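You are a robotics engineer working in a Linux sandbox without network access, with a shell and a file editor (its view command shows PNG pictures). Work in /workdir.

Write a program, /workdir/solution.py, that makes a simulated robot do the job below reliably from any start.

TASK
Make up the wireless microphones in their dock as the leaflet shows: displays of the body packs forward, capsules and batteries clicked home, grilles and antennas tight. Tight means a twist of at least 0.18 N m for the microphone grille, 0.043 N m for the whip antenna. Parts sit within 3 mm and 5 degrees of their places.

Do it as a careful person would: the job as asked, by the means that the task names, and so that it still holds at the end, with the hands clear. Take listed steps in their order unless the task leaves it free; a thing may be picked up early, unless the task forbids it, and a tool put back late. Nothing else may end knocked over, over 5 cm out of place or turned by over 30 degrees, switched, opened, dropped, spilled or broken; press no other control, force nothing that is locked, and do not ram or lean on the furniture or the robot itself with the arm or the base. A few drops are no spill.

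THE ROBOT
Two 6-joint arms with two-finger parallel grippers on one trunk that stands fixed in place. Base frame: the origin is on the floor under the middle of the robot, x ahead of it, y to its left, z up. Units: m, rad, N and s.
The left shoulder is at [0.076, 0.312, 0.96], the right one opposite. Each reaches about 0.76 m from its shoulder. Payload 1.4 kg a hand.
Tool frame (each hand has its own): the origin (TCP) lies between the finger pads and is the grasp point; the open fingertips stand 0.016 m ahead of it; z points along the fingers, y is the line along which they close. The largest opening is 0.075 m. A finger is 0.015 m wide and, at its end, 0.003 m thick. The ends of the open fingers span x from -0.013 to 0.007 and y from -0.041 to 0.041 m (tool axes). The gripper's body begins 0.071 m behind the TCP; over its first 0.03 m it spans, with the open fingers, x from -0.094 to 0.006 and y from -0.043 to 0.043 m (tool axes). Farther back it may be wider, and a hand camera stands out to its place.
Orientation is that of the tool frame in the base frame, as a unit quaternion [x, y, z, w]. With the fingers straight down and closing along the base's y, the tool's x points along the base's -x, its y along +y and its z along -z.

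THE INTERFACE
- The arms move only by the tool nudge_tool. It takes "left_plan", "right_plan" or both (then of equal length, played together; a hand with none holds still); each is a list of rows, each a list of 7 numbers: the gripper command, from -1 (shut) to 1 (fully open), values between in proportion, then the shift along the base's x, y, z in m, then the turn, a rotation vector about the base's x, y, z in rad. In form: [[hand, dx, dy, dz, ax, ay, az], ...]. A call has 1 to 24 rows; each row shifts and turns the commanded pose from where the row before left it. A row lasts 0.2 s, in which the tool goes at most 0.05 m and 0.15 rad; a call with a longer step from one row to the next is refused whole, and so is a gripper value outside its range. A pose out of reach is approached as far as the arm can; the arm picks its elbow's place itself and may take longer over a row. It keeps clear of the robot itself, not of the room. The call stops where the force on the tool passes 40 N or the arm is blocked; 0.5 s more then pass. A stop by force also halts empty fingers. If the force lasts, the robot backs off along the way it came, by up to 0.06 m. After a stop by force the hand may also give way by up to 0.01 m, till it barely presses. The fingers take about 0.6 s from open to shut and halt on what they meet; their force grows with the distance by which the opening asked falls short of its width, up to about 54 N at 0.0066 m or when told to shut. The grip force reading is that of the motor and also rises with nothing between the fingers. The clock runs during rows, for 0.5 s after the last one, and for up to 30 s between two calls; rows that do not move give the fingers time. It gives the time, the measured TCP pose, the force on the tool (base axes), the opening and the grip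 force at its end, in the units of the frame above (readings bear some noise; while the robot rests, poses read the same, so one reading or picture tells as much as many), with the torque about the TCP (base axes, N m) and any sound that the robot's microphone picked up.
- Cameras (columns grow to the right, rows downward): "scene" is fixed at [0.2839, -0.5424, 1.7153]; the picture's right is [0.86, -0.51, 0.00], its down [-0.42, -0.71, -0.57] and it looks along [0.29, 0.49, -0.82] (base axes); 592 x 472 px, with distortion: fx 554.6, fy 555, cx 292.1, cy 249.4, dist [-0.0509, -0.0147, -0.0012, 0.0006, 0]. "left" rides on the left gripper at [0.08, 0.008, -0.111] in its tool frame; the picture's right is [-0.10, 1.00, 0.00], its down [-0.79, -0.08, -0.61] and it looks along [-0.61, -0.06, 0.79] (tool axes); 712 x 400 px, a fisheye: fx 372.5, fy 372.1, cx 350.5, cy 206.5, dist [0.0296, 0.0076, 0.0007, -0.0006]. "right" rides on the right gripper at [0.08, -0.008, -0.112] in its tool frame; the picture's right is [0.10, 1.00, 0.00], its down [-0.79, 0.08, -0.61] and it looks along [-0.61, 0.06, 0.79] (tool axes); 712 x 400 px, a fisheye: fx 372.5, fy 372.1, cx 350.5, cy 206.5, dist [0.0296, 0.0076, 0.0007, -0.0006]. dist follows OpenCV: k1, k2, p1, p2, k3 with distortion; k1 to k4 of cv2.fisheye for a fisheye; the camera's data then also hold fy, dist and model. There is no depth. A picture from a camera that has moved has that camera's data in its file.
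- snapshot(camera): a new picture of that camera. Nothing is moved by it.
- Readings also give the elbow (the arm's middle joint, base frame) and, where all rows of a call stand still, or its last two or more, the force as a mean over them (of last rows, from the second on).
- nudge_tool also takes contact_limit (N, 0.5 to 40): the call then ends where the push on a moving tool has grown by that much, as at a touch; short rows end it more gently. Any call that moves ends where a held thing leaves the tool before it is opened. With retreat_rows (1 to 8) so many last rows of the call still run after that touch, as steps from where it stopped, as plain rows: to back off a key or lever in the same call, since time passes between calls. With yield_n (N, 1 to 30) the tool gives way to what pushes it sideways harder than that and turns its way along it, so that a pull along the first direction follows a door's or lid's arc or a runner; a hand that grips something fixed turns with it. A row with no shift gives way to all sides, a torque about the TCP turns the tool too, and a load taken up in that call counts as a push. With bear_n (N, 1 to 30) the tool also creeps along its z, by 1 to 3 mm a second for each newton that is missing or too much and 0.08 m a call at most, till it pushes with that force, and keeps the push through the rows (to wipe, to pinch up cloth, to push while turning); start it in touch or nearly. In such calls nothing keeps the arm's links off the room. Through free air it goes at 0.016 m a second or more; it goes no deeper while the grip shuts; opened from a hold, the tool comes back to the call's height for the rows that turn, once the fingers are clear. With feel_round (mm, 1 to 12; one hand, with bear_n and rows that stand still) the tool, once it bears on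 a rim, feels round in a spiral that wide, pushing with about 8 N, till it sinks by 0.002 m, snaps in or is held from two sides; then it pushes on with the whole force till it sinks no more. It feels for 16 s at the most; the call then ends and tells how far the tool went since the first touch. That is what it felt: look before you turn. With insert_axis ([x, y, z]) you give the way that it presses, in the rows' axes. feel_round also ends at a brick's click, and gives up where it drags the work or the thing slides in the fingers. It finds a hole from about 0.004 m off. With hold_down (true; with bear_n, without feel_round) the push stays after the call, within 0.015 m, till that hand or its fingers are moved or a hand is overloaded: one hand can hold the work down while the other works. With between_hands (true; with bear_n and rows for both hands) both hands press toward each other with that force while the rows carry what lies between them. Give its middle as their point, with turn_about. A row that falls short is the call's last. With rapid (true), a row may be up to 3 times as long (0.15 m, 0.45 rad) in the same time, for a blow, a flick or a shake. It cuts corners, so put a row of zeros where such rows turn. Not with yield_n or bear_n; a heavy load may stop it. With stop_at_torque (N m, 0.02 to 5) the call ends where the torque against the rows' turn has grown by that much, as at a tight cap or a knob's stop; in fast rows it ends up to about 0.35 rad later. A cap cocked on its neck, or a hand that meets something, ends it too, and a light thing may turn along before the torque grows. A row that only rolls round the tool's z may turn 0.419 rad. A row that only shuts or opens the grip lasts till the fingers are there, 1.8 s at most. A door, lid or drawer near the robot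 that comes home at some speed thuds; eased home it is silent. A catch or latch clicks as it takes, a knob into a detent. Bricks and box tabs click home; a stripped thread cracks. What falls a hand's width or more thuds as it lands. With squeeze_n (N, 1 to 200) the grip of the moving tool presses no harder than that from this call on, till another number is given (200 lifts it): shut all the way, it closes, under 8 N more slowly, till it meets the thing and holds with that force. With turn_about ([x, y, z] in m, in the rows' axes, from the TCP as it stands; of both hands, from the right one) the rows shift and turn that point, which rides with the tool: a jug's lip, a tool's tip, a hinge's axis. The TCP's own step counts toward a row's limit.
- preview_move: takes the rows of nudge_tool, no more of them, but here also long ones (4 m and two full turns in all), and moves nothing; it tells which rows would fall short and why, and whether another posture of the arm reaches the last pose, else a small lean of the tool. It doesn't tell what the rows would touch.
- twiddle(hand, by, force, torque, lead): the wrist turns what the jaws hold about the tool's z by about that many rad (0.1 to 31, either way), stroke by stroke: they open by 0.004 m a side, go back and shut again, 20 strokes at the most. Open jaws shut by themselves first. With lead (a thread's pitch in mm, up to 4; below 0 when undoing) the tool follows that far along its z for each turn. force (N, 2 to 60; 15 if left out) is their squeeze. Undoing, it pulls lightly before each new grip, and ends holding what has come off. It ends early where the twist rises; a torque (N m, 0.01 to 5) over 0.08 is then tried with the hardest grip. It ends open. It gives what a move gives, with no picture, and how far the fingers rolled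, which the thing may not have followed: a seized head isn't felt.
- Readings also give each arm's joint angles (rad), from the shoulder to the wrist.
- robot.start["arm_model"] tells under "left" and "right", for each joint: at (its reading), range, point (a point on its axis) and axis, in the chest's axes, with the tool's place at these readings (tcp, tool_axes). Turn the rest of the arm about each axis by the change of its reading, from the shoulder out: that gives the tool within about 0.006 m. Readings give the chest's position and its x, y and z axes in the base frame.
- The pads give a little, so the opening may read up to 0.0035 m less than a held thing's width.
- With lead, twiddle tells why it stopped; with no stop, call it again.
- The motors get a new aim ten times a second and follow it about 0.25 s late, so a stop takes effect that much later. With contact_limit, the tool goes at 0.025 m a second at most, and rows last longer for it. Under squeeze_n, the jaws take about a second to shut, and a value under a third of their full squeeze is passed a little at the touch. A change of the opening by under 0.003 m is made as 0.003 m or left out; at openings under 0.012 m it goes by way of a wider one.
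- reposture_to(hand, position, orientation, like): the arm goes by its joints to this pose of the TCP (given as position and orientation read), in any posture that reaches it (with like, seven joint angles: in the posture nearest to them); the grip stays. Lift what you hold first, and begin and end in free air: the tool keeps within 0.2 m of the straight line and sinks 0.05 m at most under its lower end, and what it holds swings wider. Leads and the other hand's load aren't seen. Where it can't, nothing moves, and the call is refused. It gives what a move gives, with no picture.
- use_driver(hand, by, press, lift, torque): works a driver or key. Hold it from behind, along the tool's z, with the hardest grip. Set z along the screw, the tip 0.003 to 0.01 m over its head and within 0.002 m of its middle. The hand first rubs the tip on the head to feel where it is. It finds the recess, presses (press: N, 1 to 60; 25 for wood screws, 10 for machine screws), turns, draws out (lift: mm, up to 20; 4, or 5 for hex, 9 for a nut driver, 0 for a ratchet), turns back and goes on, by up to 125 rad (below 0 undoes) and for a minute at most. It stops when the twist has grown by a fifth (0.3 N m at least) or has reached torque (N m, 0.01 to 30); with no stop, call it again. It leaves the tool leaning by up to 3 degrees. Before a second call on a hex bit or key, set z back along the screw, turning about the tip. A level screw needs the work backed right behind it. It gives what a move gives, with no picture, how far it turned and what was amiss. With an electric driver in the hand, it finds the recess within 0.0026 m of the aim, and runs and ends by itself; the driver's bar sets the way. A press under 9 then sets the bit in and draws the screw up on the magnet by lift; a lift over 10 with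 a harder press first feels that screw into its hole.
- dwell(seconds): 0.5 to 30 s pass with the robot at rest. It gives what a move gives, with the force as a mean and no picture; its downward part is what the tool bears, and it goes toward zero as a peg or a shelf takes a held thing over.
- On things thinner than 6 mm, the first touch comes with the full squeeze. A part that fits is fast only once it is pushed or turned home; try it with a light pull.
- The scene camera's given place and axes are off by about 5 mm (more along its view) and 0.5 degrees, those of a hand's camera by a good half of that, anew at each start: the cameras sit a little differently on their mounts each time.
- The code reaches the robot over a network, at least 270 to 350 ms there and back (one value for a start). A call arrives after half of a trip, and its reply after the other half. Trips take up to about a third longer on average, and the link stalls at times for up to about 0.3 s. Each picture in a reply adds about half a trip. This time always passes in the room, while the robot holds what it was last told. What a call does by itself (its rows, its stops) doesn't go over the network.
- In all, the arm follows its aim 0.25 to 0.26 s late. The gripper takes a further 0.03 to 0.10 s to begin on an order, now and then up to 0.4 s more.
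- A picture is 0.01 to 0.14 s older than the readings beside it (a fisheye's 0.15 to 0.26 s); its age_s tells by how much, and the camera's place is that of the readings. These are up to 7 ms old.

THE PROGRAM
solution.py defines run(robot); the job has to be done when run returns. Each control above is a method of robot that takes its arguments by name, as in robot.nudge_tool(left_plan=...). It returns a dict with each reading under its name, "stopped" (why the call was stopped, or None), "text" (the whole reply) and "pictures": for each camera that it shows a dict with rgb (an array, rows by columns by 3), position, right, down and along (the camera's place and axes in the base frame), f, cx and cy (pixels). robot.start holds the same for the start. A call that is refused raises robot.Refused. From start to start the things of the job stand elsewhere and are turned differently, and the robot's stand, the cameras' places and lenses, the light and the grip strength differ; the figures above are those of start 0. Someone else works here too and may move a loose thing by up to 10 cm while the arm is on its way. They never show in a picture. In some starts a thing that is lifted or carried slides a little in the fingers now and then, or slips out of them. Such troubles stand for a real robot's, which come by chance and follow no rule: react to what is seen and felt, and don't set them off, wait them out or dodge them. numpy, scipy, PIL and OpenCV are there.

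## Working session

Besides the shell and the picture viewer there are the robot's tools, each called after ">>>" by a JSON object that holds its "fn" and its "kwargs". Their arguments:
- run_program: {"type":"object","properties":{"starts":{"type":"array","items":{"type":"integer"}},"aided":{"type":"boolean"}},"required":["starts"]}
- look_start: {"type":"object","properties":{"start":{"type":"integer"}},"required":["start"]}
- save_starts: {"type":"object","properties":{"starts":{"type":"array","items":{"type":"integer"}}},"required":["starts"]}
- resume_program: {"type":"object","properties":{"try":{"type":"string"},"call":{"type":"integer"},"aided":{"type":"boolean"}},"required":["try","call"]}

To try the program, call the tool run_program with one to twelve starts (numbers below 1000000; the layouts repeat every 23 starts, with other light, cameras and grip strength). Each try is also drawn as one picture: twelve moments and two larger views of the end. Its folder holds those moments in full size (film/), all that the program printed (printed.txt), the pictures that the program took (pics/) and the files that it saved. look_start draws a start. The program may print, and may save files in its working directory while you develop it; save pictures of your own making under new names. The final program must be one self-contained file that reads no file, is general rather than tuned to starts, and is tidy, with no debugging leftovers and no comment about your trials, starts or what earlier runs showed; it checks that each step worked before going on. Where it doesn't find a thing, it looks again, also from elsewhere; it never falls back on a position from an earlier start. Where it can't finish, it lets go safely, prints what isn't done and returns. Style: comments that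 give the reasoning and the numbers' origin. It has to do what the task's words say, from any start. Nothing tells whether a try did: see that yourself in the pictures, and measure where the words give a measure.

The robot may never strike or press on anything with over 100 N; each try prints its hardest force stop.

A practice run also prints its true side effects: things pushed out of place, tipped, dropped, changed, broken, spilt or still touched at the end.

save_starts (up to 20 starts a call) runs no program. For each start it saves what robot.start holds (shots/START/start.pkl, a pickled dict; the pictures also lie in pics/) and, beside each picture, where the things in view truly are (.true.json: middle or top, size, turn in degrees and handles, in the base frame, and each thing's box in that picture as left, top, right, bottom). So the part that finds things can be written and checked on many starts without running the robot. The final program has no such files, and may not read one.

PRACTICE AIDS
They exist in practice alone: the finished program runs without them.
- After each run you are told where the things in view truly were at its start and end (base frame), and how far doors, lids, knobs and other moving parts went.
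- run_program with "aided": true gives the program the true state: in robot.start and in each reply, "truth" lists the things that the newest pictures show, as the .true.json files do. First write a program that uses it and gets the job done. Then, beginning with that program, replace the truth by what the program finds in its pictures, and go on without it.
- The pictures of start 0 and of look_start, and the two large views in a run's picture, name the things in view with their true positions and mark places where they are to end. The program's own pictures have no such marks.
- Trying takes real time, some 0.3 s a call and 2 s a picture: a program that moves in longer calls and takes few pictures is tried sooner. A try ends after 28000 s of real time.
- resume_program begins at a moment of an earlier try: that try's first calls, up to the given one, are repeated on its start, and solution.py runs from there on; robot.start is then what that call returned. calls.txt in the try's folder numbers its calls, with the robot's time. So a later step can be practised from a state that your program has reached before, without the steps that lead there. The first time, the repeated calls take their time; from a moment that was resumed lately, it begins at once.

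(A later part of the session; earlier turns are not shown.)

```bash
cd /workdir && cat src/e_world.py src/i_job.py
```

```text
# ----------------------------------------------------------------------------
# How much room a posture leaves, and ways between postures
# ----------------------------------------------------------------------------
FAR = 0.03  # more room than this is not told apart


def nearest(points, thick, bodies):
    """For each set of a stack of points, with their thicknesses, the least distance to some (shape, pose)."""
    distance = np.full(points.shape[:2], FAR)
    for shape, at in bodies:
        middle, half = place(at, shape.centre), np.abs(at[:3, :3]) @ shape.size / 2
        near = np.abs(points[..., 2] - middle[2]) < half[2] + thick + FAR
        for axis in (0, 1):
            near &= np.abs(points[..., axis] - middle[axis]) < half[axis] + thick + FAR
        if near.any():
            apart = shape.distance(place(inverse(at), points[near])) - thick[np.nonzero(near)[1]]
            distance[near] = np.minimum(distance[near], apart)
    return distance.min(1)


class World(Sight):
    @contextmanager
    def supposing(self, poses):
        """Reckon for a while as if these things had other poses or, for None, were away. Nothing done to things meanwhile lasts."""
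        things, states = self.things, [dict(vars(thing)) for thing in self.things]
        self.things = [thing for thing in things if poses.get(thing, True) is not None]
        for thing in set(self.things) & set(poses):
            thing.move_to(poses[thing])
        try:
            yield
        finally:
            self.things = things
            for thing, state in zip(things, states):
                vars(thing).update(state)

    def skin(self, arm, frames, opening, loaded=False):
        """Points of an arm at each posture of a stack, and their thicknesses. With `loaded`, of what it holds too."""
        opening = np.broadcast_to(opening, len(frames[0]))[:, None, None] / 2 * np.array([0, 1, 0])
        held = [place(inverse(arm.T) @ t.T, t.shape.skin) for t in self.things if loaded and t.rides_on(arm)]
        hand = np.concatenate([FINGER_SKINS[0] - opening, FINGER_SKINS[1] + opening,
                               np.vstack([PALM_SKIN] + held) + 0 * opening], 1)
        centres, radii = arm.balls(frames)
        # Far from the TCP the skin's points lie wider apart and the pose is less sure.
        thick = np.clip(0.06 * np.linalg.norm(hand[0], axis=1) - 0.001, 0, 0.005)
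        return np.concatenate([place(frames[-1], hand), centres], 1), np.r_[thick, radii]

    def self_room(self, arm, q, opening, partner, true_skin=None):
        """The least distance between an arm and the rest of the robot; `partner` is the other's posture and opening.

        The robot also keeps clear of itself by its own readings; previews show it to want about 5 mm.
        """
        rooms = []
        for as_read, known in ((False, true_skin), (True, None)):
            points, thick = known or self.skin(arm, arm.frames(q, as_read), opening)
            thick, theirs = thick + as_read * (0.005 + arm.reserve), arm.partner.frames(partner[0], as_read)
            centres, radii = arm.partner.balls(theirs)
            sparse = np.r_[:len(thick) - len(radii):4, -len(radii):0]
            apart = (cdist(centres, points[:, sparse].reshape(-1, 3)) - radii[:, None]).min(0).reshape(len(q), -1)
            rooms += [(apart - thick[sparse]).min(1), nearest(points, thick, arm.partner.bodies(theirs[-1], partner[1])),
                      nearest(points[:, :-4], thick[:-4], [(TRUNK, np.eye(4))])]  # the upper arm stands on it
        return np.min(rooms, 0)

    def room(self, arm, q, opening, loaded=False, instead=None, low=False, partner=None):
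        """The least distance between arm and surroundings at each posture of a stack.

        `instead` maps things to the poses that they will have by then, or to None. With `low`, nearness
        to the table counts less: fingertips that brush it do no harm.
        """
        instead, partner = instead or {}, partner or (arm.partner.q, arm.partner.width)
        points, thick = self.skin(arm, arm.frames(q), opening, loaded)
        poses = [(t.shape, instead.get(t, t.T)) for t in self.things if not t.rides_on(arm)]
        height = (points[..., 2] - TABLE_Z - thick).min(1)
        return np.min([(height - 0.7 * MM) * 3 if low else height, self.self_room(arm, q, opening, partner, (points, thick)),
                       nearest(points, thick, [body for body in poses if body[1] is not None])], 0)

    def ways_out(self, arm, q):
        """Straight moves of the tool from a posture that don't take it nearer to anything, the roomiest first."""
        T, ways = arm.tool(q), []
        here = self.room(arm, q[None], arm.width, loaded=True)[0]
        back, inward = -T[:3, 2], unit((BASE[arm.side] - T[:3, 3]) * [1, 1, 0])
        for direction in (UP, back, inward, back + UP, inward + UP, np.cross(UP, inward), np.cross(inward, UP)):
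            for length in (0.05, 0.1):
                path = arm.line(shift(length * unit(direction)) @ T, T)
                if joint_room(path).min() > 0.02:
                    room = self.room(arm, path, arm.width, loaded=True)
                    if room.min() > min(here - 0.002, 0.01):
                        ways.append((room[-1] + room.min() - 0.03 * length, list(path)))
        return [path for _, path in sorted(ways, key=lambda way: -way[0])]

    def link(self, arm, ends, margin, attempts):
        """Waypoints from one posture to another that keep a margin from everything, or None."""
        at_ends = self.room(arm, ends, arm.width, loaded=True)

        def clear(a, b):
            path = a + np.linspace(0, 1, int(np.abs(b - a).max() / 0.025) + 2)[:, None] * (b - a)
            # Near its ends a path can't be asked for more room than they have.
            away = np.abs(path[:, None] - ends).max(2)
            wanted = np.minimum(margin, (at_ends - 0.002 + 0.08 * away).min(1))
            return all(np.all(self.room(arm, path[k::4], arm.width, loaded=True) >= wanted[k::4])
                       for k in (2, 0, 1, 3) if len(path) > k)

        def raised(q, lift, scatter):
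            """Shoulder back and wrist up: the hand rises and comes nearer."""
            q = q + lift * np.array([0, -1.0, 0.35, 0, 0, 0]) + scatter * self.rng.normal(size=6)
            return np.clip(q, JOINT_LOW + 0.15, JOINT_HIGH - 0.15)

        if clear(*ends):
            return [ends[1]]
        for attempt in range(attempts):
            lift, scatter = (0.12 * (attempt + 1), 0) if attempt < 6 else (self.rng.uniform(0.05, 0.9), 0.008 * attempt)
            for vias in ([raised(ends.mean(0), lift, scatter)], [raised(q, lift, scatter) for q in ends]):
                stops = [ends[0], *vias, ends[1]]
                if all(clear(a, b) for a, b in zip(stops, stops[1:])):
                    return stops[1:]
        return None

    def route(self, arm, goal):
        """Waypoints in joint space from where the arm is to a goal, or None. Tight ends are left in a straight line."""
        start = arm.goal
        direct = self.link(arm, np.array([start, goal]), 0.025, 6)
        if direct:
            return direct
        outs, ins = ([[q] + path for path in self.ways_out(arm, q)[:2] + [[]]] for q in (start, goal))
        for margin, attempts in ((0.025, 6), (0.02, 30), (0.008, 30)):
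            for out, back in product(outs, ins):
                middle = self.link(arm, np.array([out[-1], back[-1]]), margin, attempts)
                if middle:
                    return out[1:] + middle + back[-2::-1]
        return None

    def distances(self):
        """How far each cell of the table is from each thing."""
        return {t: t.shape.distance(place(inverse(t.T), CELLS + 0.008 * UP)) for t in self.things}

    def blind_spot(self):
        """The middle of the widest patch of table that the present search has not accounted for, or None."""
        unknown = ~self.searched & (reach_to(CELLS) < 0.75) & inside(CELLS[self.bare][:, :2], CELLS[..., :2], 0.01)
        unknown &= np.min(list(self.distances().values()), 0) > 0.015
        width = cv2.distanceTransform(unknown.astype(np.uint8), cv2.DIST_L2, 5)
        spot = CELLS.reshape(-1, 3)[np.argmax(np.minimum(width, 3) - reach_to(CELLS))]
        self.searched |= np.linalg.norm(CELLS - spot, axis=-1) < 0.06
        return spot if unknown.any() else None

    def places(self, thing):
        """Poses in which a thing could be put down: the roomiest spot in each tile of the table, turned all ways."""
        shape, apart = thing.shape, self.distances()
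        table = (self.bare | (apart.pop(thing) < 0.015)).astype(np.uint8)
        free = np.min([(cv2.distanceTransform(table, cv2.DIST_L2, 5) - 1) * CELL, *apart.values()], 0)
        worth = np.where((reach_to(CELLS) < 0.62) & (CELLS[..., 0] > 0.24) & (np.abs(CELLS[..., 1]) < 0.6), free, 0)
        # A fallen part may have to be turned round as it lies before a hand can stand it up.
        as_fallen = [rest for rest in FALLS.get(shape, []) if shape not in ROUND and rest[2, :3] @ thing.T[2, :3] > 0.7]
        rests, poses = RESTS.get(shape, [UPRIGHT]) + as_fallen + TIPPING.get(shape, []) * int(thing.T[2, 2] < -0.3), []
        for _ in range(24):
            spot = CELLS.reshape(-1, 3)[np.argmax(np.minimum(worth, shape.radius + 0.03) - 0.01 * np.abs(CELLS[..., 1]))]
            worth[np.linalg.norm(CELLS - spot, axis=-1) < 0.1] = 0
            for rest in rests:
                headings = np.arange(0, 1 if shape in ROUND and rest is UPRIGHT else 360, 20) * DEG
                turned = resting(shape, rest, spot, headings)
                column, row = np.rint((place(turned, shape.skin) - CELLS[0, 0]) / CELL).astype(int).T[:2]
                poses += list(turned[free[row, column].min(0) > 0.012])
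        return poses

    def viewpoints(self, arm, points, cost, busy=()):
        """Postures from which the arm's camera sees all the points, the cheapest first.

        `cost` rates (azimuth of the camera from the points, its elevation, its distance); `busy` lists
        postures that the other arm is going to take meanwhile.
        """
        azimuth, elevation, distance, aside, roll = (a.ravel() for a in np.meshgrid(
            np.arange(0, 360, 15) * DEG, np.array([5, 20, 35, 50, 65, 80]) * DEG, (0.13, 0.16, 0.2, 0.25, 0.31, 0.4),
            np.array([-25, 0, 25]) * DEG, np.array([-80, -40, 0, 40, 80]) * DEG))
        # The fingers fill the picture's lower half, so the points are put 14 degrees above its middle.
        cameras = (shift(np.mean(points, 0)) @ leaning(azimuth + np.pi, np.pi / 2 - elevation) @ shift(0, 0, -distance)
                   @ rot_z(np.pi / 2 + roll) @ rot_y(aside) @ rot_x(-14 * DEG))
        q = arm.joints(cameras @ inverse(arm.camera.local))
        total = cost(azimuth, elevation, distance) + strain(q) + 0.5 * np.abs(aside)
        order = np.argsort(total)[:min(np.isfinite(total).sum(), 600)]
        centres, radii = arm.partner.balls()
        others = arm.partner.bodies() + [(t.shape, t.T) for t in self.things]
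        batches = [order[k:k + 30] for k in range(0, len(order), 30)]
        # First those from which a strip on either side of the points shows as well.
        for strip, batch in product((0.015, 0), batches):
            for theirs in (arm.partner.q, *busy):
                batch = batch[self.room(arm, q[batch], arm.width, partner=(theirs, WIDEST)) > 0.02] if len(batch) else batch
            for k in batch:
                view, across = View(arm.lens, cameras[k]), strip * unit(np.cross(UP, points[0] - cameras[k, :3, 3]))
                spots = np.vstack([points - across, points, points + across])
                pixels, away = view.project(spots), np.linalg.norm(spots - view.eye, axis=1)
                depth = render(view.eye, unit(spots - view.eye), others + arm.bodies(cameras[k] @ inverse(arm.camera.local)))[0]
                sight = view.eye + np.linspace(0, 1, 30)[:, None, None] * (points - view.eye)
                if (view.shows(pixels, 25).all() and (depth > away - 0.035).all()
                        and (np.linalg.norm(sight[:, :, None] - centres, axis=-1) > radii).all()):
                    yield q[k]


# ----------------------------------------------------------------------------
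# The job
# ----------------------------------------------------------------------------
TURN = 2 * np.pi
THREAD = 3 * TURN
# The squeezes for running a part down and for tightening it, and the twist that has to be read: what the task
# asks for, and as much again as such a reading is unsure.
SCREWS = {GRILLE: (10, FULL_SQUEEZE, 0.18 + 0.08), ANTENNA: (6, 30, 0.043 + 0.04)}
ATTEMPTS = 8
PATIENCE = 9000  # seconds after which no new attempt is begun; the job takes about a third of that


class Job(Mover):
    def __init__(self, robot):
        super().__init__(World(robot))
        world = self.world
        self.dock = Seat(world, 'the', DOCK, None)
        channels = ('CH1', 'CH2', 'CH3', 'CH4')
        # The seats in the leaflet's order. Their places are measured from parts that sit home.
        handles = [Seat(world, name, HANDLE, self.dock, (*xy, 10)) for name, xy in zip(channels, SOCKETS)]
        packs = [Seat(world, name, shape, self.dock, (x, y + 0.5, 10))
                 for name, shape, (x, y) in zip(channels[2:], PACKS, POCKETS)]

        def pair(shapes, below, at):
            return [Seat(world, seat.name[:3], shape, seat, at) for shape, seat in zip(shapes, below)]

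        self.seats = ([self.dock] + handles + pair(RINGS, handles, (0, 0, 135))
                      + pair([CAPSULE] * 2, handles, (0, 0, 155.5)) + pair([GRILLE] * 2, handles, (0, 0, 147))
                      + packs + pair([ANTENNA] * 2, packs, (22, 0, 82.5)) + pair([BATTERY] * 2, packs, (-9, 0, 33.6)))
        self.missing = set()  # what a whole search has not found

    def loose(self, seat):
        return [thing for thing in self.world.all(seat.shape) if thing.seat is None]

    def outlook(self, seats):
        """The cost of the hardest of these seats if they are filled in turn, with no loose part in the way."""
        world, worst = self.world, 0
        spare = [t for t in world.things if t.seat is None and t.shape in FITS]
        with world.supposing(dict.fromkeys(spare)):
            for seat in seats:
                thing = next((t for t in spare if t.shape is seat.shape and t.seat is None), None)
                if thing and seat.below.part and not seat.part and worst < NO:
                    worst = max(worst, next((cost for goal in seat.stations(thing) if (cost := goal.check().cost.min()) < NO), NO))
                    thing.seat, thing.parent = seat, seat.base
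                    thing.move_to(seat.at(0))
                    world.things.append(thing)
        return worst

    def bring_within_reach(self, seat):
        """Slide the dock a little if this seat is out of the hands' reach. It is drawn by an empty pocket, so
        before a pack goes in, all later seats are thought of too."""
        later = self.seats[self.seats.index(seat):]
        for seats in ([later] if seat.shape in PACKS else []) + [[seat]]:
            if self.outlook(seats) < NO:
                return
            self.clear_hands(put_down=True)
            if self.drag(self.dock.part, partial(self.outlook, seats), DOCK_PULLS):
                break
        if self.outlook([seat]) == NO:
            raise NoWay('no hand reaches its place')

    def take_up(self, seat):
        """Get a loose part into a hand that can seat it. Gives that arm and the part's spin on the seat."""
        for _ in range(6):
            loose = sorted(self.loose(seat), key=lambda t: np.linalg.norm(t.middle - seat.at(0)[:3, 3]))
            if not loose:
                raise Trouble('it is nowhere to be seen')
            self.bring_within_reach(seat)
            if taken := self.fetch(loose, seat):
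                return taken
            if not self.make_way(loose, seat):
                break
        raise NoWay('no grasp brings it to its place')

    def mount(self, seat):
        """Bring a loose part to its seat and leave it there. A capsule is clicked home while still held."""
        arm, spin = self.take_up(seat)
        arm.heard, thing, height = '', arm.load, seat.fit.landing
        try:
            self.insert(arm, seat, spin)
        except Trouble:
            # A part that is stuck in its seat, or has slipped into it, is best left there and looked at.
            aside, above, _ = seat.miss(thing)
            if arm.load and aside < 7 * MM and above < max(seat.fit.entry + (0.015 if self.slipped(arm) else -0.008), seat.fit.release):
                self.relax(arm)
                self.leave_in(arm, seat, spin, height)
            raise
        if seat.shape is CAPSULE:
            seat.clicked = self.clicked(arm) or self.press(arm, arm.T, thing.local[:3, 3], seat.fit.release)
            height = 0
        elif seat.shape is ANTENNA:
            self.park(arm.partner)
            spins = spin @ rot_z(-np.arange(5, 31, 5) * DEG)
            arm.follow(arm.joints(self.tool_for(arm, seat.at(height - MM) @ spins)), speed=0.6, free=False)
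            spin = spins[-1]
        self.leave_in(arm, seat, spin, height)

    def screw(self, seat):
        """Run a part down its thread lightly, then turn it hard till the twist that it needs has been read three times.

        Its pocket holds a pack, but a handle spins freely in its socket. Leant on at the grille, it binds there
        with ten times the force. The hand leans along the dock and bears down, so that this neither tips nor slides.
        """
        light, firm, wanted = SCREWS[seat.shape]
        along = self.dock.part.T[:3, 0] * (seat.shape is GRILLE)
        strokes = Strokes(self, seat.part, along)
        while seat.turned + 2 * (strokes.high - strokes.low) < 0.85 * THREAD:
            strokes.stroke(light, gauged=False)
        friction = np.clip(np.mean([strokes.stroke(light) for _ in range(2)]), 0.04, 0.1)
        start = seat.turned
        while seat.tight < 3 and seat.turned < start + 2.5 * TURN:
            newtons = 7 if seat.turned < 1.25 * THREAD else 9
            force = newtons * (along - 1.15 * UP) if along.any() else None
            try:
                seat.tight += np.sum(strokes.stroke(firm, force=force) - friction > wanted) * (seat.turned > THREAD)
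            except Trouble:
                # Only a part that won't turn any more rolls out of so hard a grip.
                seat.tight += strokes.arm.width < strokes.width - 5 * MM and seat.turned > THREAD
                raise
        strokes.leave()
        seat.take_to_be(0, 1)
        seat.base.jolt(2.5)
        self.confirm(strokes.arm, seat.part)
        if seat.tight < 3:
            raise Trouble('the %s did not come tight' % seat.name)

    def complete(self, seat):
        if seat is self.dock:
            if not self.world.all(DOCK):
                raise Trouble('it is nowhere to be seen')
            self.world.all(DOCK)[0].seat = seat
            return
        if seat.below.part is None and seat.below is not self.dock:
            self.complete(seat.below)
        self.clear_up(seat.base.root)
        self.clear_up(seat.base)
        if seat.part:
            self.inspect(seat.part)  # the last attempt may have knocked it off
        else:
            seat.start_over()
            self.mount(seat)
        if seat.shape in PRESSES:
            # A click between two calls isn't heard. Such a part is known by sitting in its place, however hard it is pressed.
            seat.clicked = seat.clicked or (seat.presses > 1 and seat.sits()) or self.press_with_fingertips(seat)
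            if not seat.clicked:
                raise Trouble('the %s did not click' % seat.name)
        elif seat.shape in SCREWS:
            self.screw(seat)
        elif not seat.sits():
            # No click or twist vouches for this part, and one view may mislead.
            self.inspect(seat.part)
            if not seat.sits():
                seat.part.seat = None
                raise Trouble('the %s does not sit in its place' % seat.name)
        print('   result', np.array(seat.miss(seat.part)) / [MM, MM, DEG], vs_truth(self.world, seat.part))  # DEV

    def clear_hands(self, put_down=False):
        """After trouble: let go of what is only gripped, lift what is held, and bring both arms home."""
        world = self.world
        for turn, arm in product(range(4), world.arms):
            try:
                if arm.grip == -1 and not arm.load:
                    self.relax(arm)
                    arm.open_to(arm.width + RELEASE_GAP + 1.5 * MM)
                if turn < 1 + bool(arm.load):
                    continue
                if arm.load and (put_down or not arm.parked):
                    self.check_load(arm)
                    if world.room(arm, arm.q[None], arm.width, loaded=True)[0] < 3 * MM:
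                        T = arm.T
                        self.creep(arm, lambda height, T=T: shift(0, 0, height) @ T, 0.04, 3)
                    if put_down:
                        self.set_aside(arm)
                self.park(arm)
            except Trouble as trouble:
                print(trouble)

    def attend_to(self, seat):
        """Make a few attempts at a seat. What has gone astray might stand in the way, so it is sought first."""
        world = self.world
        for arm in world.arms:
            arm.reserve = 0
        self.failures = 0
        while self.failures < ATTEMPTS and world.arms[0].time < PATIENCE:
            print('== %s  t=%.0f' % (seat.name, self.world.robot.t))  # DEV
            try:
                if set(world.lost) - self.missing or not (seat.part or self.loose(seat)):
                    self.take_stock()
                    self.missing = set(world.lost)
                self.complete(seat)
                seat.done = True
                checkpoint(self.world.robot, self)  # DEV
                return
            except Trouble as trouble:
                print('%s: %s' % (seat.name, trouble))
                self.failures += 3 if isinstance(trouble, NoWay) else 1
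                self.clear_hands(put_down=self.failures % 3 == 2)  # now and then a new grasp is tried
                world.look()
        self.clear_hands(put_down=True)

    def ready_for(self, seat):
        """Nothing goes over a part that isn't in place yet."""
        earlier = self.seats[:self.seats.index(seat)]
        return all(other.done for other in earlier if other is seat.below or (seat.shape is GRILLE and other.below is seat.below))

    def review(self):
        """Look once more at each part that shows. What is gone from its place has to be done again."""
        for seat in self.seats[1:]:
            try:
                if seat.done and seat.part and seat.shape in (GRILLE, ANTENNA, BATTERY):
                    self.inspect(seat.part)
            except Trouble as trouble:
                print(trouble)
            seat.done = seat.done and seat.part is not None

    def work(self):
        for _ in range(2):
            for seat in self.seats:
                if not seat.done and self.ready_for(seat):
                    self.attend_to(seat)
            self.review()
            if all(seat.done for seat in self.seats):
                break
        self.clear_hands(put_down=True)
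        for seat in self.seats:
            if not seat.done:
                print('not done:', seat.name)
```

```bash
cd /workdir && cat src/h_making_way.py; ls runs | tail -60 | tr '\n' ' '; du -sh runs/05[678]*
```

```text
# ----------------------------------------------------------------------------
# Making way, where no grasp brings a part to its seat
# ----------------------------------------------------------------------------
FINGERTIP = np.array([1.5, 0, 16.5]) * MM
HOLLOWS = {DOCK: [brick((x - 33.5, x + 33.5), (y - 12.5, y + 16.4), (10, 99), HOLE) for x, y in POCKETS],
           **dict.fromkeys(RINGS, [tube(13.5, -99, 99, HOLE)])}
PART_PULLS, DOCK_PULLS = (0.08, 0.14, 0.2, 0.26), (0.04, 0.07, 0.1, 0.14)
SQUARE = [{}, {'gap': RELEASE_GAP}]
SKEWED = [{'gap': 26 * MM, 'skews': np.array([-30, -15, 15, 30]) * DEG}]  # more askew, the jaws squeeze a part out
# The walls beside and behind the dock's pockets: their middles (x, y), the way that they run, and their thickness.
WALLS = ((71, 10, 90, 15), (153.7, 10, 90, 16.5), (30, 37, 0, 25.5), (112, 37, 0, 25.5))
# A way to take hold of a thing for sliding it: `hitch` is the point of the thing that follows the hand, if that
# moves at an angle to the fingers that is within `angles`.
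Hold = namedtuple('Hold', 'cost arm tool width hitch angles')


def trailed(thing, hitch, pull):
    """How a thing moves when a point of it is pulled along. The dock's far end follows that point as a trailer does."""
    move, tail = np.eye(4), place(thing.T, (-0.14, 0, 0))
    for k in range(8):
        at = hitch + pull * k / 8
        lever = (at - place(move, tail)) * [1, 1, 0]
        turn = np.cross(lever, pull / 8)[2] / (lever @ lever) * (thing.shape is DOCK)
        move = shift(at + pull / 8) @ rot_z(turn) @ shift(-at) @ move
    return move


def pinches(dock):
    """Sets of (tool poses, costs, width, hitch, angles) in which the jaws stand astride a wall of the dock."""
    tilt, turn, aside, depth = (a.ravel() for a in np.meshgrid(
        np.r_[-60:61:10] * DEG, [0, np.pi], np.r_[-16, -8:9:4, 16] * MM, np.r_[13, 17, 22] * MM))
    for x, y, way, thickness in WALLS:
        wall = dock.T @ shift(x * MM, y * MM, DOCK_TOP * MM) @ rot_z(way * DEG)
        tools = wall @ rot_z(turn) @ shift(aside, 0, -depth) @ leaning(0, tilt) @ shift(-FINGERTIP)
        yield tools, 20 * np.abs(aside) - 100 * depth, thickness * MM, wall[:3, 3], (0, 180)


def hooks(thing, arm):
    """Likewise for the shut fingertips behind a thing or on its top, which draw it toward the wrist.

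    From inside a ring they can only push it: drawn by its near rim, it rears up. Rolled on its side, the hand
    keeps its camera off the table and so reaches farther than for a grasp.
    """
    hitch = np.r_[thing.middle[:2], place(thing.T, thing.shape.skin)[:, 2].max()]
    behind = (np.r_[15 if thing.shape in RINGS else -9:70:6], np.r_[-5, 4, 6, 9, 15], (160, 180))
    for beyonds, depths, angles in [behind] + [(np.r_[0, 7], np.r_[4, 6, 9], (0, 65))] * (thing.shape in RINGS):
        tilt, roll, beyond, depth = (a.ravel() for a in np.meshgrid(
            np.r_[0:50:15, 50:74:3] * DEG, np.r_[-90, -60, 0, 60, 90] * DEG, beyonds * MM, depths * MM))
        for heading in np.arctan2(*(hitch - BASE[arm.side])[1::-1]) + np.arange(-60, 61, 20) * DEG:
            tools = shift(hitch) @ rot_z(heading) @ shift(beyond, 0, -depth) @ leaning(0, tilt) @ rot_z(roll) @ shift(-FINGERTIP)
            yield tools, tilt + 20 * np.abs(beyond) - 200 * depth, 0.0, hitch, angles


class Mover(Fitter):
    def relocate(self, thing, spots, distance, kinds=SQUARE + SKEWED):
        """Put a loose thing down so far from these spots, by one of these kinds of grasp. Gives whether it could be."""
        world = self.world
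        places = [T for T in world.places(thing) if np.linalg.norm((T[:3, 3] - spots)[:, :2], axis=1).min() > distance]
        stops = [Station(world, thing, shift(0, 0, 5 * MM) @ T, toll=toll_for(thing, T)) for T in places]
        for options in kinds * bool(stops):
            start = Station(world, thing, thing.T, **options).check()
            while (cost := start.best() + start.grasps.cost + [stop.best() for stop in stops]).min() < NO:
                s, a, g = np.unravel_index(cost.argmin(), cost.shape)
                if stops[s].checked:
                    print('  relocate', thing.name, list(options), '%.1f' % cost.min(), world.arms[a].side, TILTS[g % len(TILTS)] / DEG, g // len(TILTS), start.cost[a, :, g].argmin())  # DEV
                    self.pick(world.arms[a], thing, start, g)
                    self.set_aside(world.arms[a], places)
                    return True
                stops[s].check()
        return False

    def move_blocker(self, thing, seat, shapes):
        """Put aside one of the fewest parts of these shapes that keep a thing from its seat. Gives whether there was one."""
        def works_without(parts):
            with self.world.supposing(dict.fromkeys(parts)):
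                return self.plan(thing, seat)

        def distance(part):
            return np.linalg.norm(part.middle - spots, axis=1).min()

        spots = np.array([thing.middle, seat.at(0)[:3, 3]])
        parts = [t for t in self.world.things if t.loose and t.shape in shapes and t is not thing and distance(t) < 0.3]
        if not works_without(parts):
            return False
        for part in sorted(parts, key=distance, reverse=True):
            if len(parts) > 1 and works_without(set(parts) - {part}):
                parts.remove(part)
        return any(self.clear_up(part) or self.relocate(part, spots, 0.22) for part in parts)

    def holds(self, thing):
        """The ways to take hold of a thing for sliding it, the best first."""
        world, found = self.world, []

        def room(arm, q, opening):
            points, thick = world.skin(arm, arm.frames(q), opening)
            points = place(inverse(thing.T), points)
            own = np.max([thing.shape.distance(points)] + [-hollow.distance(points) for hollow in HOLLOWS.get(thing.shape, [])], 0)
            others = world.room(arm, q, opening, instead={thing: None}, low=True, partner=(arm.partner.home, WIDEST))
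            return np.minimum((own - thick).min(1), others)

        for arm in world.arms:
            for tools, cost, width, hitch, angles in pinches(thing) if thing.shape is DOCK else hooks(thing, arm):
                q = arm.joints(tools)
                cost = cost + strain(q)
                usable = np.nonzero(cost < NO)[0]
                if len(usable):
                    cost[usable[room(arm, q[usable], width and width + RELEASE_GAP) < (width and MM)]] = NO
                if cost.min() < NO:
                    found.append(Hold(cost.min(), arm, tools[cost.argmin()], width, tuple(hitch), angles))
        return sorted(found, key=lambda hold: hold.cost)

    def plan_drag(self, thing, outlook, lengths):
        """The best (outlook, hold, pull) among the shortest pulls that make `outlook()` finite."""
        world, holds = self.world, self.holds(thing)
        others = [(t.shape, t.T) for t in world.things if t.root is not thing]
        table = CELLS[world.bare][:, :2]

        def suits(hold, pull, moves):
            if not hold.angles[0] <= angle_between(pull, hold.tool[:3, 2] * [1, 1, 0]) / DEG <= hold.angles[1]:
                return False
            for move in moves[::2]:
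                q = hold.arm.joints(shift(0, 0, np.array([0, 0.04])) @ move @ hold.tool)
                with world.supposing({thing: move @ thing.T}):
                    if strain(q).max() == NO or world.room(hold.arm, q, hold.width, instead={thing: None}, low=True,
                                                           partner=(hold.arm.partner.home, WIDEST)).min() < 0:
                        return False
            return True

        for length in lengths:
            plans = []
            for angle, hitch in product(np.arange(0, 360, 15) * DEG, dict.fromkeys(hold.hitch for hold in holds)):
                pull = length * rot_z(angle)[:3, 0]
                moves = np.array([trailed(thing, hitch, share * pull) for share in np.linspace(0, 1, 9)])
                room = nearest(place(moves @ thing.T, thing.shape.skin), np.zeros(len(thing.shape.skin)), others)
                if room.min() < min(room[0] - MM, 0.008) or not inside(table, place(moves[-1], thing.middle)[:2], 0.05):
                    continue
                if hold := next((hold for hold in holds if hold.hitch == hitch and suits(hold, pull, moves)), None):
                    with world.supposing({thing: moves[-1] @ thing.T}):
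                        plans.append((outlook(), hold, pull))
            best = min(plans, key=lambda plan: plan[0], default=(NO, None, None))
            holds and print('  drag', thing.name, len(holds), length, np.array([plan[0] for plan in plans]))  # DEV
            if best[0] < NO:
                break
        return best

    def draw(self, thing, hold, pull):
        """Draw a thing along, in short steps. The soft arm would lag behind, so what each step misses by is made up for by a force.

        The dock's feet cling to the table harder than the wrist can pull, so the end that is held is raised a little.
        On a small part, the fingertips bear down.
        """
        def tool(distance, rise):
            return shift(0, 0, rise) @ trailed(thing, hold.hitch, distance * along) @ hold.tool

        def bear(T, forces):
            arm.follow([arm.joints(T)] * len(forces), speed=0.25, free=False, push=[(f, place(T, FINGERTIP)) for f in forces])
            return place(T, FINGERTIP) - place(arm.T, FINGERTIP)

        arm, along, done, stalls = hold.arm, unit(pull), 0.0, 0
        force, most, rise = (3 * UP, 16, 10 * MM) if hold.width else (-1.2 * UP, 3, 0)
        try:
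            for _ in range(70):
                if joint_room(arm.joints(tool(done + 8 * MM, np.array([0, rise])))).min() < 0:
                    break
                miss = bear(tool(done + 8 * MM, rise), [force]) * [1, 1, bool(rise)]
                print('   draw %.0f' % (done * 1e3), force, miss * 1e3, arm.force, gap(arm.T, arm.tool(arm.goal))[3:] * 1e3)  # DEV
                done += 8 * MM - miss @ along
                stalls += np.linalg.norm(force) > 0.99 * most and miss @ along > 6 * MM
                # Slack, and the give of the links, take up a centimetre or two.
                if done > np.linalg.norm(pull) + 0.015 or stalls > 3 or arm.width < hold.width - 5 * MM:
                    break
                give = arm.give_at(place(arm.T, FINGERTIP)) + MM * np.eye(3)
                force = force + 0.6 * (np.linalg.solve(give, miss) if rise else miss / (along @ give @ along))
                force *= min(most / np.linalg.norm(force), 1)
            done -= (force @ along + 2) * MM
            bear(tool(done, 0), [share * force for share in (0.6, 0.3, 0)])
        finally:
            thing.move_to(trailed(thing, hold.hitch, done * along) @ thing.T)
            thing.grain, thing.fell = np.inf, True
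            thing.shake(10)
            arm.allow_for_strain()

    def drag(self, thing, outlook, lengths):
        """Slide a thing over the table to where `outlook()` is least. Gives whether there was a way to."""
        cost, hold, pull = self.plan_drag(thing, outlook, lengths)
        if cost == NO:
            return False
        arm, planned = hold.arm, thing.T
        print('  drag', arm.side, 'tilt %.0f' % (np.arccos(-hold.tool[2, 2]) / DEG), 'roll %.0f' % (arm.joints(hold.tool)[5] / DEG), place(inverse(thing.T) @ hold.tool, FINGERTIP) * 1e3, pull * 1e3, tr(self.world, thing))  # DEV
        self.park(arm.partner)
        arm.open_to(hold.width and hold.width + RELEASE_GAP)
        self.travel(arm, arm.joints(shift(0, 0, 0.04) @ hold.tool))
        for lift in (0.03, 0.024) if hold.width else (0.02, 0.012):
            self.expect(arm, thing)
            since = thing.T @ inverse(planned) if hold.width else shift(thing.middle - place(planned, thing.shape.centre))
            arm.go(shift(0, 0, lift) @ since @ hold.tool, within=1.5 * MM, point=FINGERTIP)
        arm.follow(arm.line(since @ hold.tool), speed=0.25, free=False)
        try:
            if hold.width:
                self.grip(arm, thing, hold.width, FULL_SQUEEZE, 5 * MM)
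            self.draw(thing, hold._replace(tool=since @ hold.tool, hitch=place(since, hold.hitch)), pull)
        finally:
            if hold.width:
                arm.open_to(hold.width + RELEASE_GAP)
            self.withdraw(arm, shift(0, 0, 0.04) @ arm.T)
        arm.open_to(0.05)
        print('   thought', thing.middle * 1e3)  # DEV
        self.clear_up(thing)
        print('   now', thing.middle * 1e3, tr(self.world, thing))  # DEV
        return True

    def make_way(self, things, seat):
        """Move a part that stands in the way, else one of the things itself, else the dock. Gives whether anything was done."""
        world, dock = self.world, seat.base.root

        def grasp_cost(thing):
            return min(Station(world, thing, thing.T, **options).check().cost.min() + toll
                       for options, toll in ((SQUARE[0], 0), (SKEWED[0], 2)))

        def drag_cost(thing):
            cost = grasp_cost(thing)
            return cost if cost < NO else 5 + self.plan_drag(thing, partial(grasp_cost, thing), PART_PULLS[:2])[0]

        def dock_is_in_the_way(thing):
            with world.supposing({t: None for t in world.things if t.root is dock}):
                return drag_cost(thing) < NO

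        # An antenna is hard to take up from the table, so it leaves its holder only as the last resort.
        remedies = (lambda thing: self.move_blocker(thing, seat, set(GRASPS) - {ANTENNA}),
                    lambda thing: self.relocate(thing, thing.middle[None], 0.1, SQUARE),
                    lambda thing: self.drag(thing, partial(grasp_cost, thing), PART_PULLS),
                    lambda thing: self.relocate(thing, thing.middle[None], 0.1, SKEWED),
                    lambda thing: dock_is_in_the_way(thing) and self.drag(dock, partial(drag_cost, thing), DOCK_PULLS),
                    lambda thing: self.move_blocker(thing, seat, GRASPS))
        return any(remedy(thing) for remedy in remedies for thing in things if thing.loose)
041_start64 041_start65 041_start66 041_start67 041_start68 044_start0 045_start0 045_start17 048_start20 049_start20 050_start102 050_start107 050_start112 050_start94 050_start95 050_start96 051_start112 051_start94 051_start96 052_start94 052_start96 053_start94 054_start115 054_start116 054_start117 054_start118 054_start119 054_start121 054_start123 054_start124 054_start125 054_start126 054_start128 054_start135 055_start123 056_start147 056_start157 056_start159 057_start161 057_start162 057_start163 057_start164 057_start165 057_start166 057_start167 057_start168 057_start169 057_start170 057_start171 057_start172 058_start173 058_start174 058_start175 058_start176 058_start177 058_start178 058_start179 058_start180 058_start181 058_start182 52K	runs/056_start147
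76K	runs/056_start157
56K	runs/056_start159
56K	runs/057_start161
461M	runs/057_start162
56K	runs/057_start163
561M	runs/057_start164
860M	runs/057_start165
48K	runs/057_start166
48K	runs/057_start167
52K	runs/057_start168
52K	runs/057_start169
48K	runs/057_start170
48K	runs/057_start171
48K	runs/057_start172
825M	runs/058_start173
914M	runs/058_start174
490M	runs/058_start175
959M	runs/058_start176
473M	runs/058_start177
596M	runs/058_start178
413M	runs/058_start179
477M	runs/058_start180
957M	runs/058_start181
532M	runs/058_start182
```

```bash
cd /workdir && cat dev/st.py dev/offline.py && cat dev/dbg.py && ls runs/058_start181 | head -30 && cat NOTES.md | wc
```

```text
# state(run,src,look): replay to just after a look with the run's src (cached), then load it with the PRESENT src
from rp import *
import pickle,os
class Stop(BaseException): pass
def present():
    G={}; s=''.join(open(f).read() for f in sorted(glob.glob('src/[a-y]_*.py'))+['dev/dbg.py']); open('/tmp/new.py','w').write(s); exec(compile(s,'/tmp/new.py','exec'),G); return G
def state(run,src,look):
    f='/tmp/st_%s_%d.pkl'%(run,look)
    if not os.path.exists(f):
        G,job=setup(run,src,look); old=G['World'].look
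        def lk(w,*a,**k):
            r=old(w,*a,**k)
            if G['LOOKS'][0]>=look: raise Stop
            return r
        G['World'].look=lk
        try: job.work()
        except Stop: pass
        back={id(v):k for k,v in G['_ids'](job.world.robot).items()}
        class Pk(pickle.Pickler):
            def persistent_id(s,o): return back.get(id(o))
        job.world.view=None; job.call=job.world.robot.n; job.seen={}
        with open(f,'wb') as fh: Pk(fh).dump(job)
    G=present(); robot=G['Spy'](Tape(run,0)); ids=G['_ids'](robot)
    class U(pickle.Unpickler):
        def persistent_load(s,k): return ids[k]
    job=U(open(f,'rb')).load(); robot.r=Tape(run,job.call); robot.n=job.call; G['LOOKS'][0]=look
    return G,job
# offline world from a saved start
import sys,pickle,json,glob,os
sys.path[:0]=['dev']
def load(*extra):
    G={}
    src=''.join(open(f).read() for f in sorted(glob.glob('/workdir/'+os.environ.get('SRC','src')+'/[a-y]_*.py'))+['/workdir/dev/dbg.py',*extra])
    open('/tmp/all.py','w').write(src); exec(compile(src,'/tmp/all.py','exec'),G); G['World'].look=G['_look']; return G
def read_log(d):
    f=open(d+'/log.pkl','rb'); out=[]
    while True:
        try: out.append(pickle.load(f))
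        except (EOFError,pickle.UnpicklingError): return out[0],out[1:]
class Tape:
    """Plays a run's replies back, whatever is asked."""
    class Refused(Exception): pass
    def __init__(s,run,at=0):
        s.d=sorted(glob.glob(f'/workdir/runs/{run}*'))[-1]; s.start,log=read_log(s.d); s.log=[e for e in log if e[0]>at]
    def __getattr__(s,name):
        def call(**kw):
            if not s.log: raise SystemExit('tape ended')
            n,nm,k,r,look=s.log.pop(0)
            if nm!=name: raise SystemExit('tape diverged at %d'%n)
            return dict(r,pictures={k['camera']:pickle.load(open(f'{s.d}/ov/{look:03d}.pkl','rb'))['picture']} if nm=='snapshot' else {})
        return call
class Fake:
    class Refused(Exception): pass
    def __init__(s,n):
        s.start=pickle.load(open(f'/workdir/shots/{n}/start.pkl','rb'))
        s.truth=[t for c in ('scene','left','right') for t in json.load(open(f'/workdir/shots/{n}/pics/000_{c}.true.json'))['things']]


# ---------------- development helpers (not in the final program) ----------------
import pickle, time, os
np.set_printoptions(precision=1, suppress=True, linewidth=200)
TRUE_SHAPES = {'charging dock': DOCK, 'parts holder': HOLDER, 'microphone handle': HANDLE, 'red channel ring': RED_RING,
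               'blue channel ring': BLUE_RING, 'microphone capsule': CAPSULE, 'microphone grille': GRILLE, 'whip antenna': ANTENNA,
               'slim battery': BATTERY, 'black body pack': BLACK_PACK, 'beige body pack': BEIGE_PACK, 'leaflet': LEAFLET}
def true_pose(t):
    shape = TRUE_SHAPES[t['name']]; yaw = t['yaw'] * DEG
    if shape is LEAFLET: return shift(*t['centre'][:2], TABLE_Z) @ rot_z(yaw) @ shift(0, -0.0965, 0)
    if t['tilt'] < 20:
        return shift(*t['centre'][:2], t['foot_top_z'][0]) @ rot_z(yaw) @ shift(-shape.centre[0], -shape.centre[1], 0)
    return resting(shape, RESTS[shape][0], t['centre'], yaw + {HANDLE: 90, CAPSULE: 0, BATTERY: -90, ANTENNA: 0}[shape] * DEG)
def things_from_truth(world, truth):
    for t in truth:
        shape = TRUE_SHAPES.get(t['name'])
        if shape and not any(x.shape is shape and np.linalg.norm(x.middle[:2] - t['centre'][:2]) < .02 + .1*(x.shape is LEAFLET) for x in world.things):
            x = next(x for x in world.lost if x.shape is shape); world.lost.remove(x); world.things.append(x); x.rest_on(None, true_pose(t), RESTING)
def overlay(view, bodies, count, scale=2):
    im = cv2.resize(view.rgb, None, fx=scale, fy=scale, interpolation=cv2.INTER_CUBIC)
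    e = Edges(view, bodies, range(count), 2.5)
    if len(e.owner):
        for u in (view.project(e.points(bodies)) + 0.5) * scale - 0.5:
            cv2.circle(im, (int(round(u[0] * 8)), int(round(u[1] * 8))), 5, (255, 255, 0), -1, cv2.LINE_8, 3)
    return im[::-1, ::-1] if view.fisheye else im
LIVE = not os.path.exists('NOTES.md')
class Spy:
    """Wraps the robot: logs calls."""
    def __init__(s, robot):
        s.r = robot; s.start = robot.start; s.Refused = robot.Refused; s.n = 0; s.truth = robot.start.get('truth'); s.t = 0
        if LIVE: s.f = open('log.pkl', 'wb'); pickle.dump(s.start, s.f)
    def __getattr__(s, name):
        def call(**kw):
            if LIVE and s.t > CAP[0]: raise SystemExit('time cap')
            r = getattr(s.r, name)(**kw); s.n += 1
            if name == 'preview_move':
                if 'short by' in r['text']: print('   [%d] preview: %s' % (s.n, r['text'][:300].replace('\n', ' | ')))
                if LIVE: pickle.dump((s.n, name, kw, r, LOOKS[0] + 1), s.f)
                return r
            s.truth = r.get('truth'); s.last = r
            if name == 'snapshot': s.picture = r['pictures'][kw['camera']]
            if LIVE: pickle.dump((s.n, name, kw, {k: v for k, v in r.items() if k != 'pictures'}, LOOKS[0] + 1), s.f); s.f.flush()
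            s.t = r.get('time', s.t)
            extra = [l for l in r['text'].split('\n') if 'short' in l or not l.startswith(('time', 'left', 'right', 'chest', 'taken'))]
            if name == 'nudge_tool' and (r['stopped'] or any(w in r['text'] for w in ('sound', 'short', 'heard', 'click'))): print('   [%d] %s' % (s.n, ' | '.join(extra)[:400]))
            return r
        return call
LOOKS, CAP = [0], [4600]
_look = World.look
def look_logged(self, arm=None):
    t0 = time.process_time(); before = {t: t.T for t in self.things}
    seen = _look(self, arm); LOOKS[0] += 1; k = LOOKS[0]; view = self.view; side = arm.side if arm else 'scene'
    a = arm or self.arms[0]
    bodies = [(t.shape, t.T) for t in self.things] + a.bodies()[::-1] + a.partner.bodies()
    os.makedirs('ov' if LIVE else '/tmp/ov', exist_ok=True)
    cv2.imwrite(('ov/%03d.jpg' if LIVE else '/tmp/ov/%03d.jpg') % k, overlay(view, bodies, len(self.things) + 2)[..., ::-1])
    if LIVE: pickle.dump(dict(picture=self.robot.picture, T=view.T, bodies=[(s.name, T) for s, T in bodies], truth=self.robot.truth, width=a.width, side=side), open('ov/%03d.pkl' % k, 'wb'))
    bad = ['%s %.0f/%.2f' % (f.shape.name, n, a) for f, (n, a) in seen.items() if n > 8 and a < 0.6]
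    news = ['-' + t.name for t in before if t not in self.things] + ['+' + t.name for t in self.things if t not in before] + ['~' + t.name for t in self.things if t in before and t.loose and not same_pose(t.shape, before[t], t.T, .008)]
    print('   look %d [%d] %s %.1fs' % (k, self.robot.n, side, time.process_time() - t0), 'poor:' + ', '.join(bad) if bad else '', ' '.join(news) if k > 2 else '')
    return seen
World.look = look_logged
def vs_truth(world, thing):
    c = [t for t in world.robot.truth or [] if TRUE_SHAPES.get(t['name']) is thing.shape]
    if not c: return 'no truth'
    t = min(c, key=lambda t: np.linalg.norm(t['centre'] - thing.middle))
    return 'true %s c=%s z=%s yaw %s tilt %s; est-true %s' % (thing.name, t['centre'], t['foot_top_z'], t['yaw'], t['tilt'], (thing.middle - t['centre']) * 1e3)
def _ids(robot):
    ids = {k: v for k, v in globals().items() if isinstance(v, (Shape, Grasps, Fit)) or (isinstance(v, type) and v.__module__ == Shape.__module__)}
    ids.update({'f0': FINGERS[0], 'f1': FINGERS[1], 'robot': robot}); ids.update({'fit%d' % i: f for i, f in enumerate(FITS.values())}); return ids
def checkpoint(robot, obj):
    back = {id(v): k for k, v in _ids(robot).items()}
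    class P(pickle.Pickler):
        def persistent_id(s, o): return back.get(id(o))
    obj.world.view = None; obj.looks = LOOKS[0]
    if LIVE:
        with open('ck%d.pkl' % robot.n, 'wb') as f: P(f).dump(obj)
    print('CHECKPOINT', robot.n)
def restore(robot, run, n):
    import glob; ids = _ids(robot)
    class U(pickle.Unpickler):
        def persistent_load(s, k): return ids[k]
    robot.n = n
    job = U(open(glob.glob('/workdir/runs/%s*/ck%d.pkl' % (run, n))[0], 'rb')).load(); LOOKS[0] = getattr(job, 'looks', 0)
    return job
def tr(world, *things):
    out = []
    for thing in things:
        c = [t for t in world.robot.truth or [] if TRUE_SHAPES.get(t['name']) is thing.shape]
        t = min(c, key=lambda t: np.linalg.norm(t['centre'] - thing.middle)) if c else None
        out.append('%s(%.0f %.0f %.0f y%.0f t%.0f)' % (thing.name[:6], *np.array(t['centre']) * 1e3, t['yaw'], t['tilt']) if t else '-')
    return ' '.join(out)
import builtins
_OUT = []
def print(*a, **k):
    if not _OUT: _OUT.append(open('dbg.txt', 'w', buffering=1) if LIVE else None)
    builtins.print(*a, file=_OUT[0])
MISS = []; CHI = []
_learn = Lag.learn
def learn_logged(self, q, lean, lag, travelled):
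    MISS.append(np.r_[travelled, jacobian(self.side, q)[:3] @ (self.at(q, lean) - lag) * 1e3]); return _learn(self, q, lean, lag, travelled)
Lag.learn = learn_logged
def lag_report(w):
    M = np.array(MISS); print('chi2 percentiles', np.percentile(CHI or [0], [50, 90, 97, 99, 99.8]))
    for lo, hi in ((0, .03), (.03, .3), (.3, 9)):
        m = M[(M[:, 0] >= lo) & (M[:, 0] < hi)]
        if len(m): print('moves %.2f-%.2f: n=%d rms' % (lo, hi, len(m)), np.sqrt((m[:, 1:] ** 2).mean(0)), 'max', np.abs(m[:, 1:]).max(0))
    for a in w.arms: print(a.side, a.lag.estimate.x[:24].reshape(4, 6) * 1e3)
calls.txt
ck1023.pkl
ck196.pkl
ck274.pkl
ck348.pkl
ck41.pkl
ck449.pkl
ck568.pkl
ck798.pkl
ck84.pkl
ck945.pkl
dbg.txt
film
film.png
log.pkl
ov
pics
printed.txt
solution.py
    110    2733   16733
```

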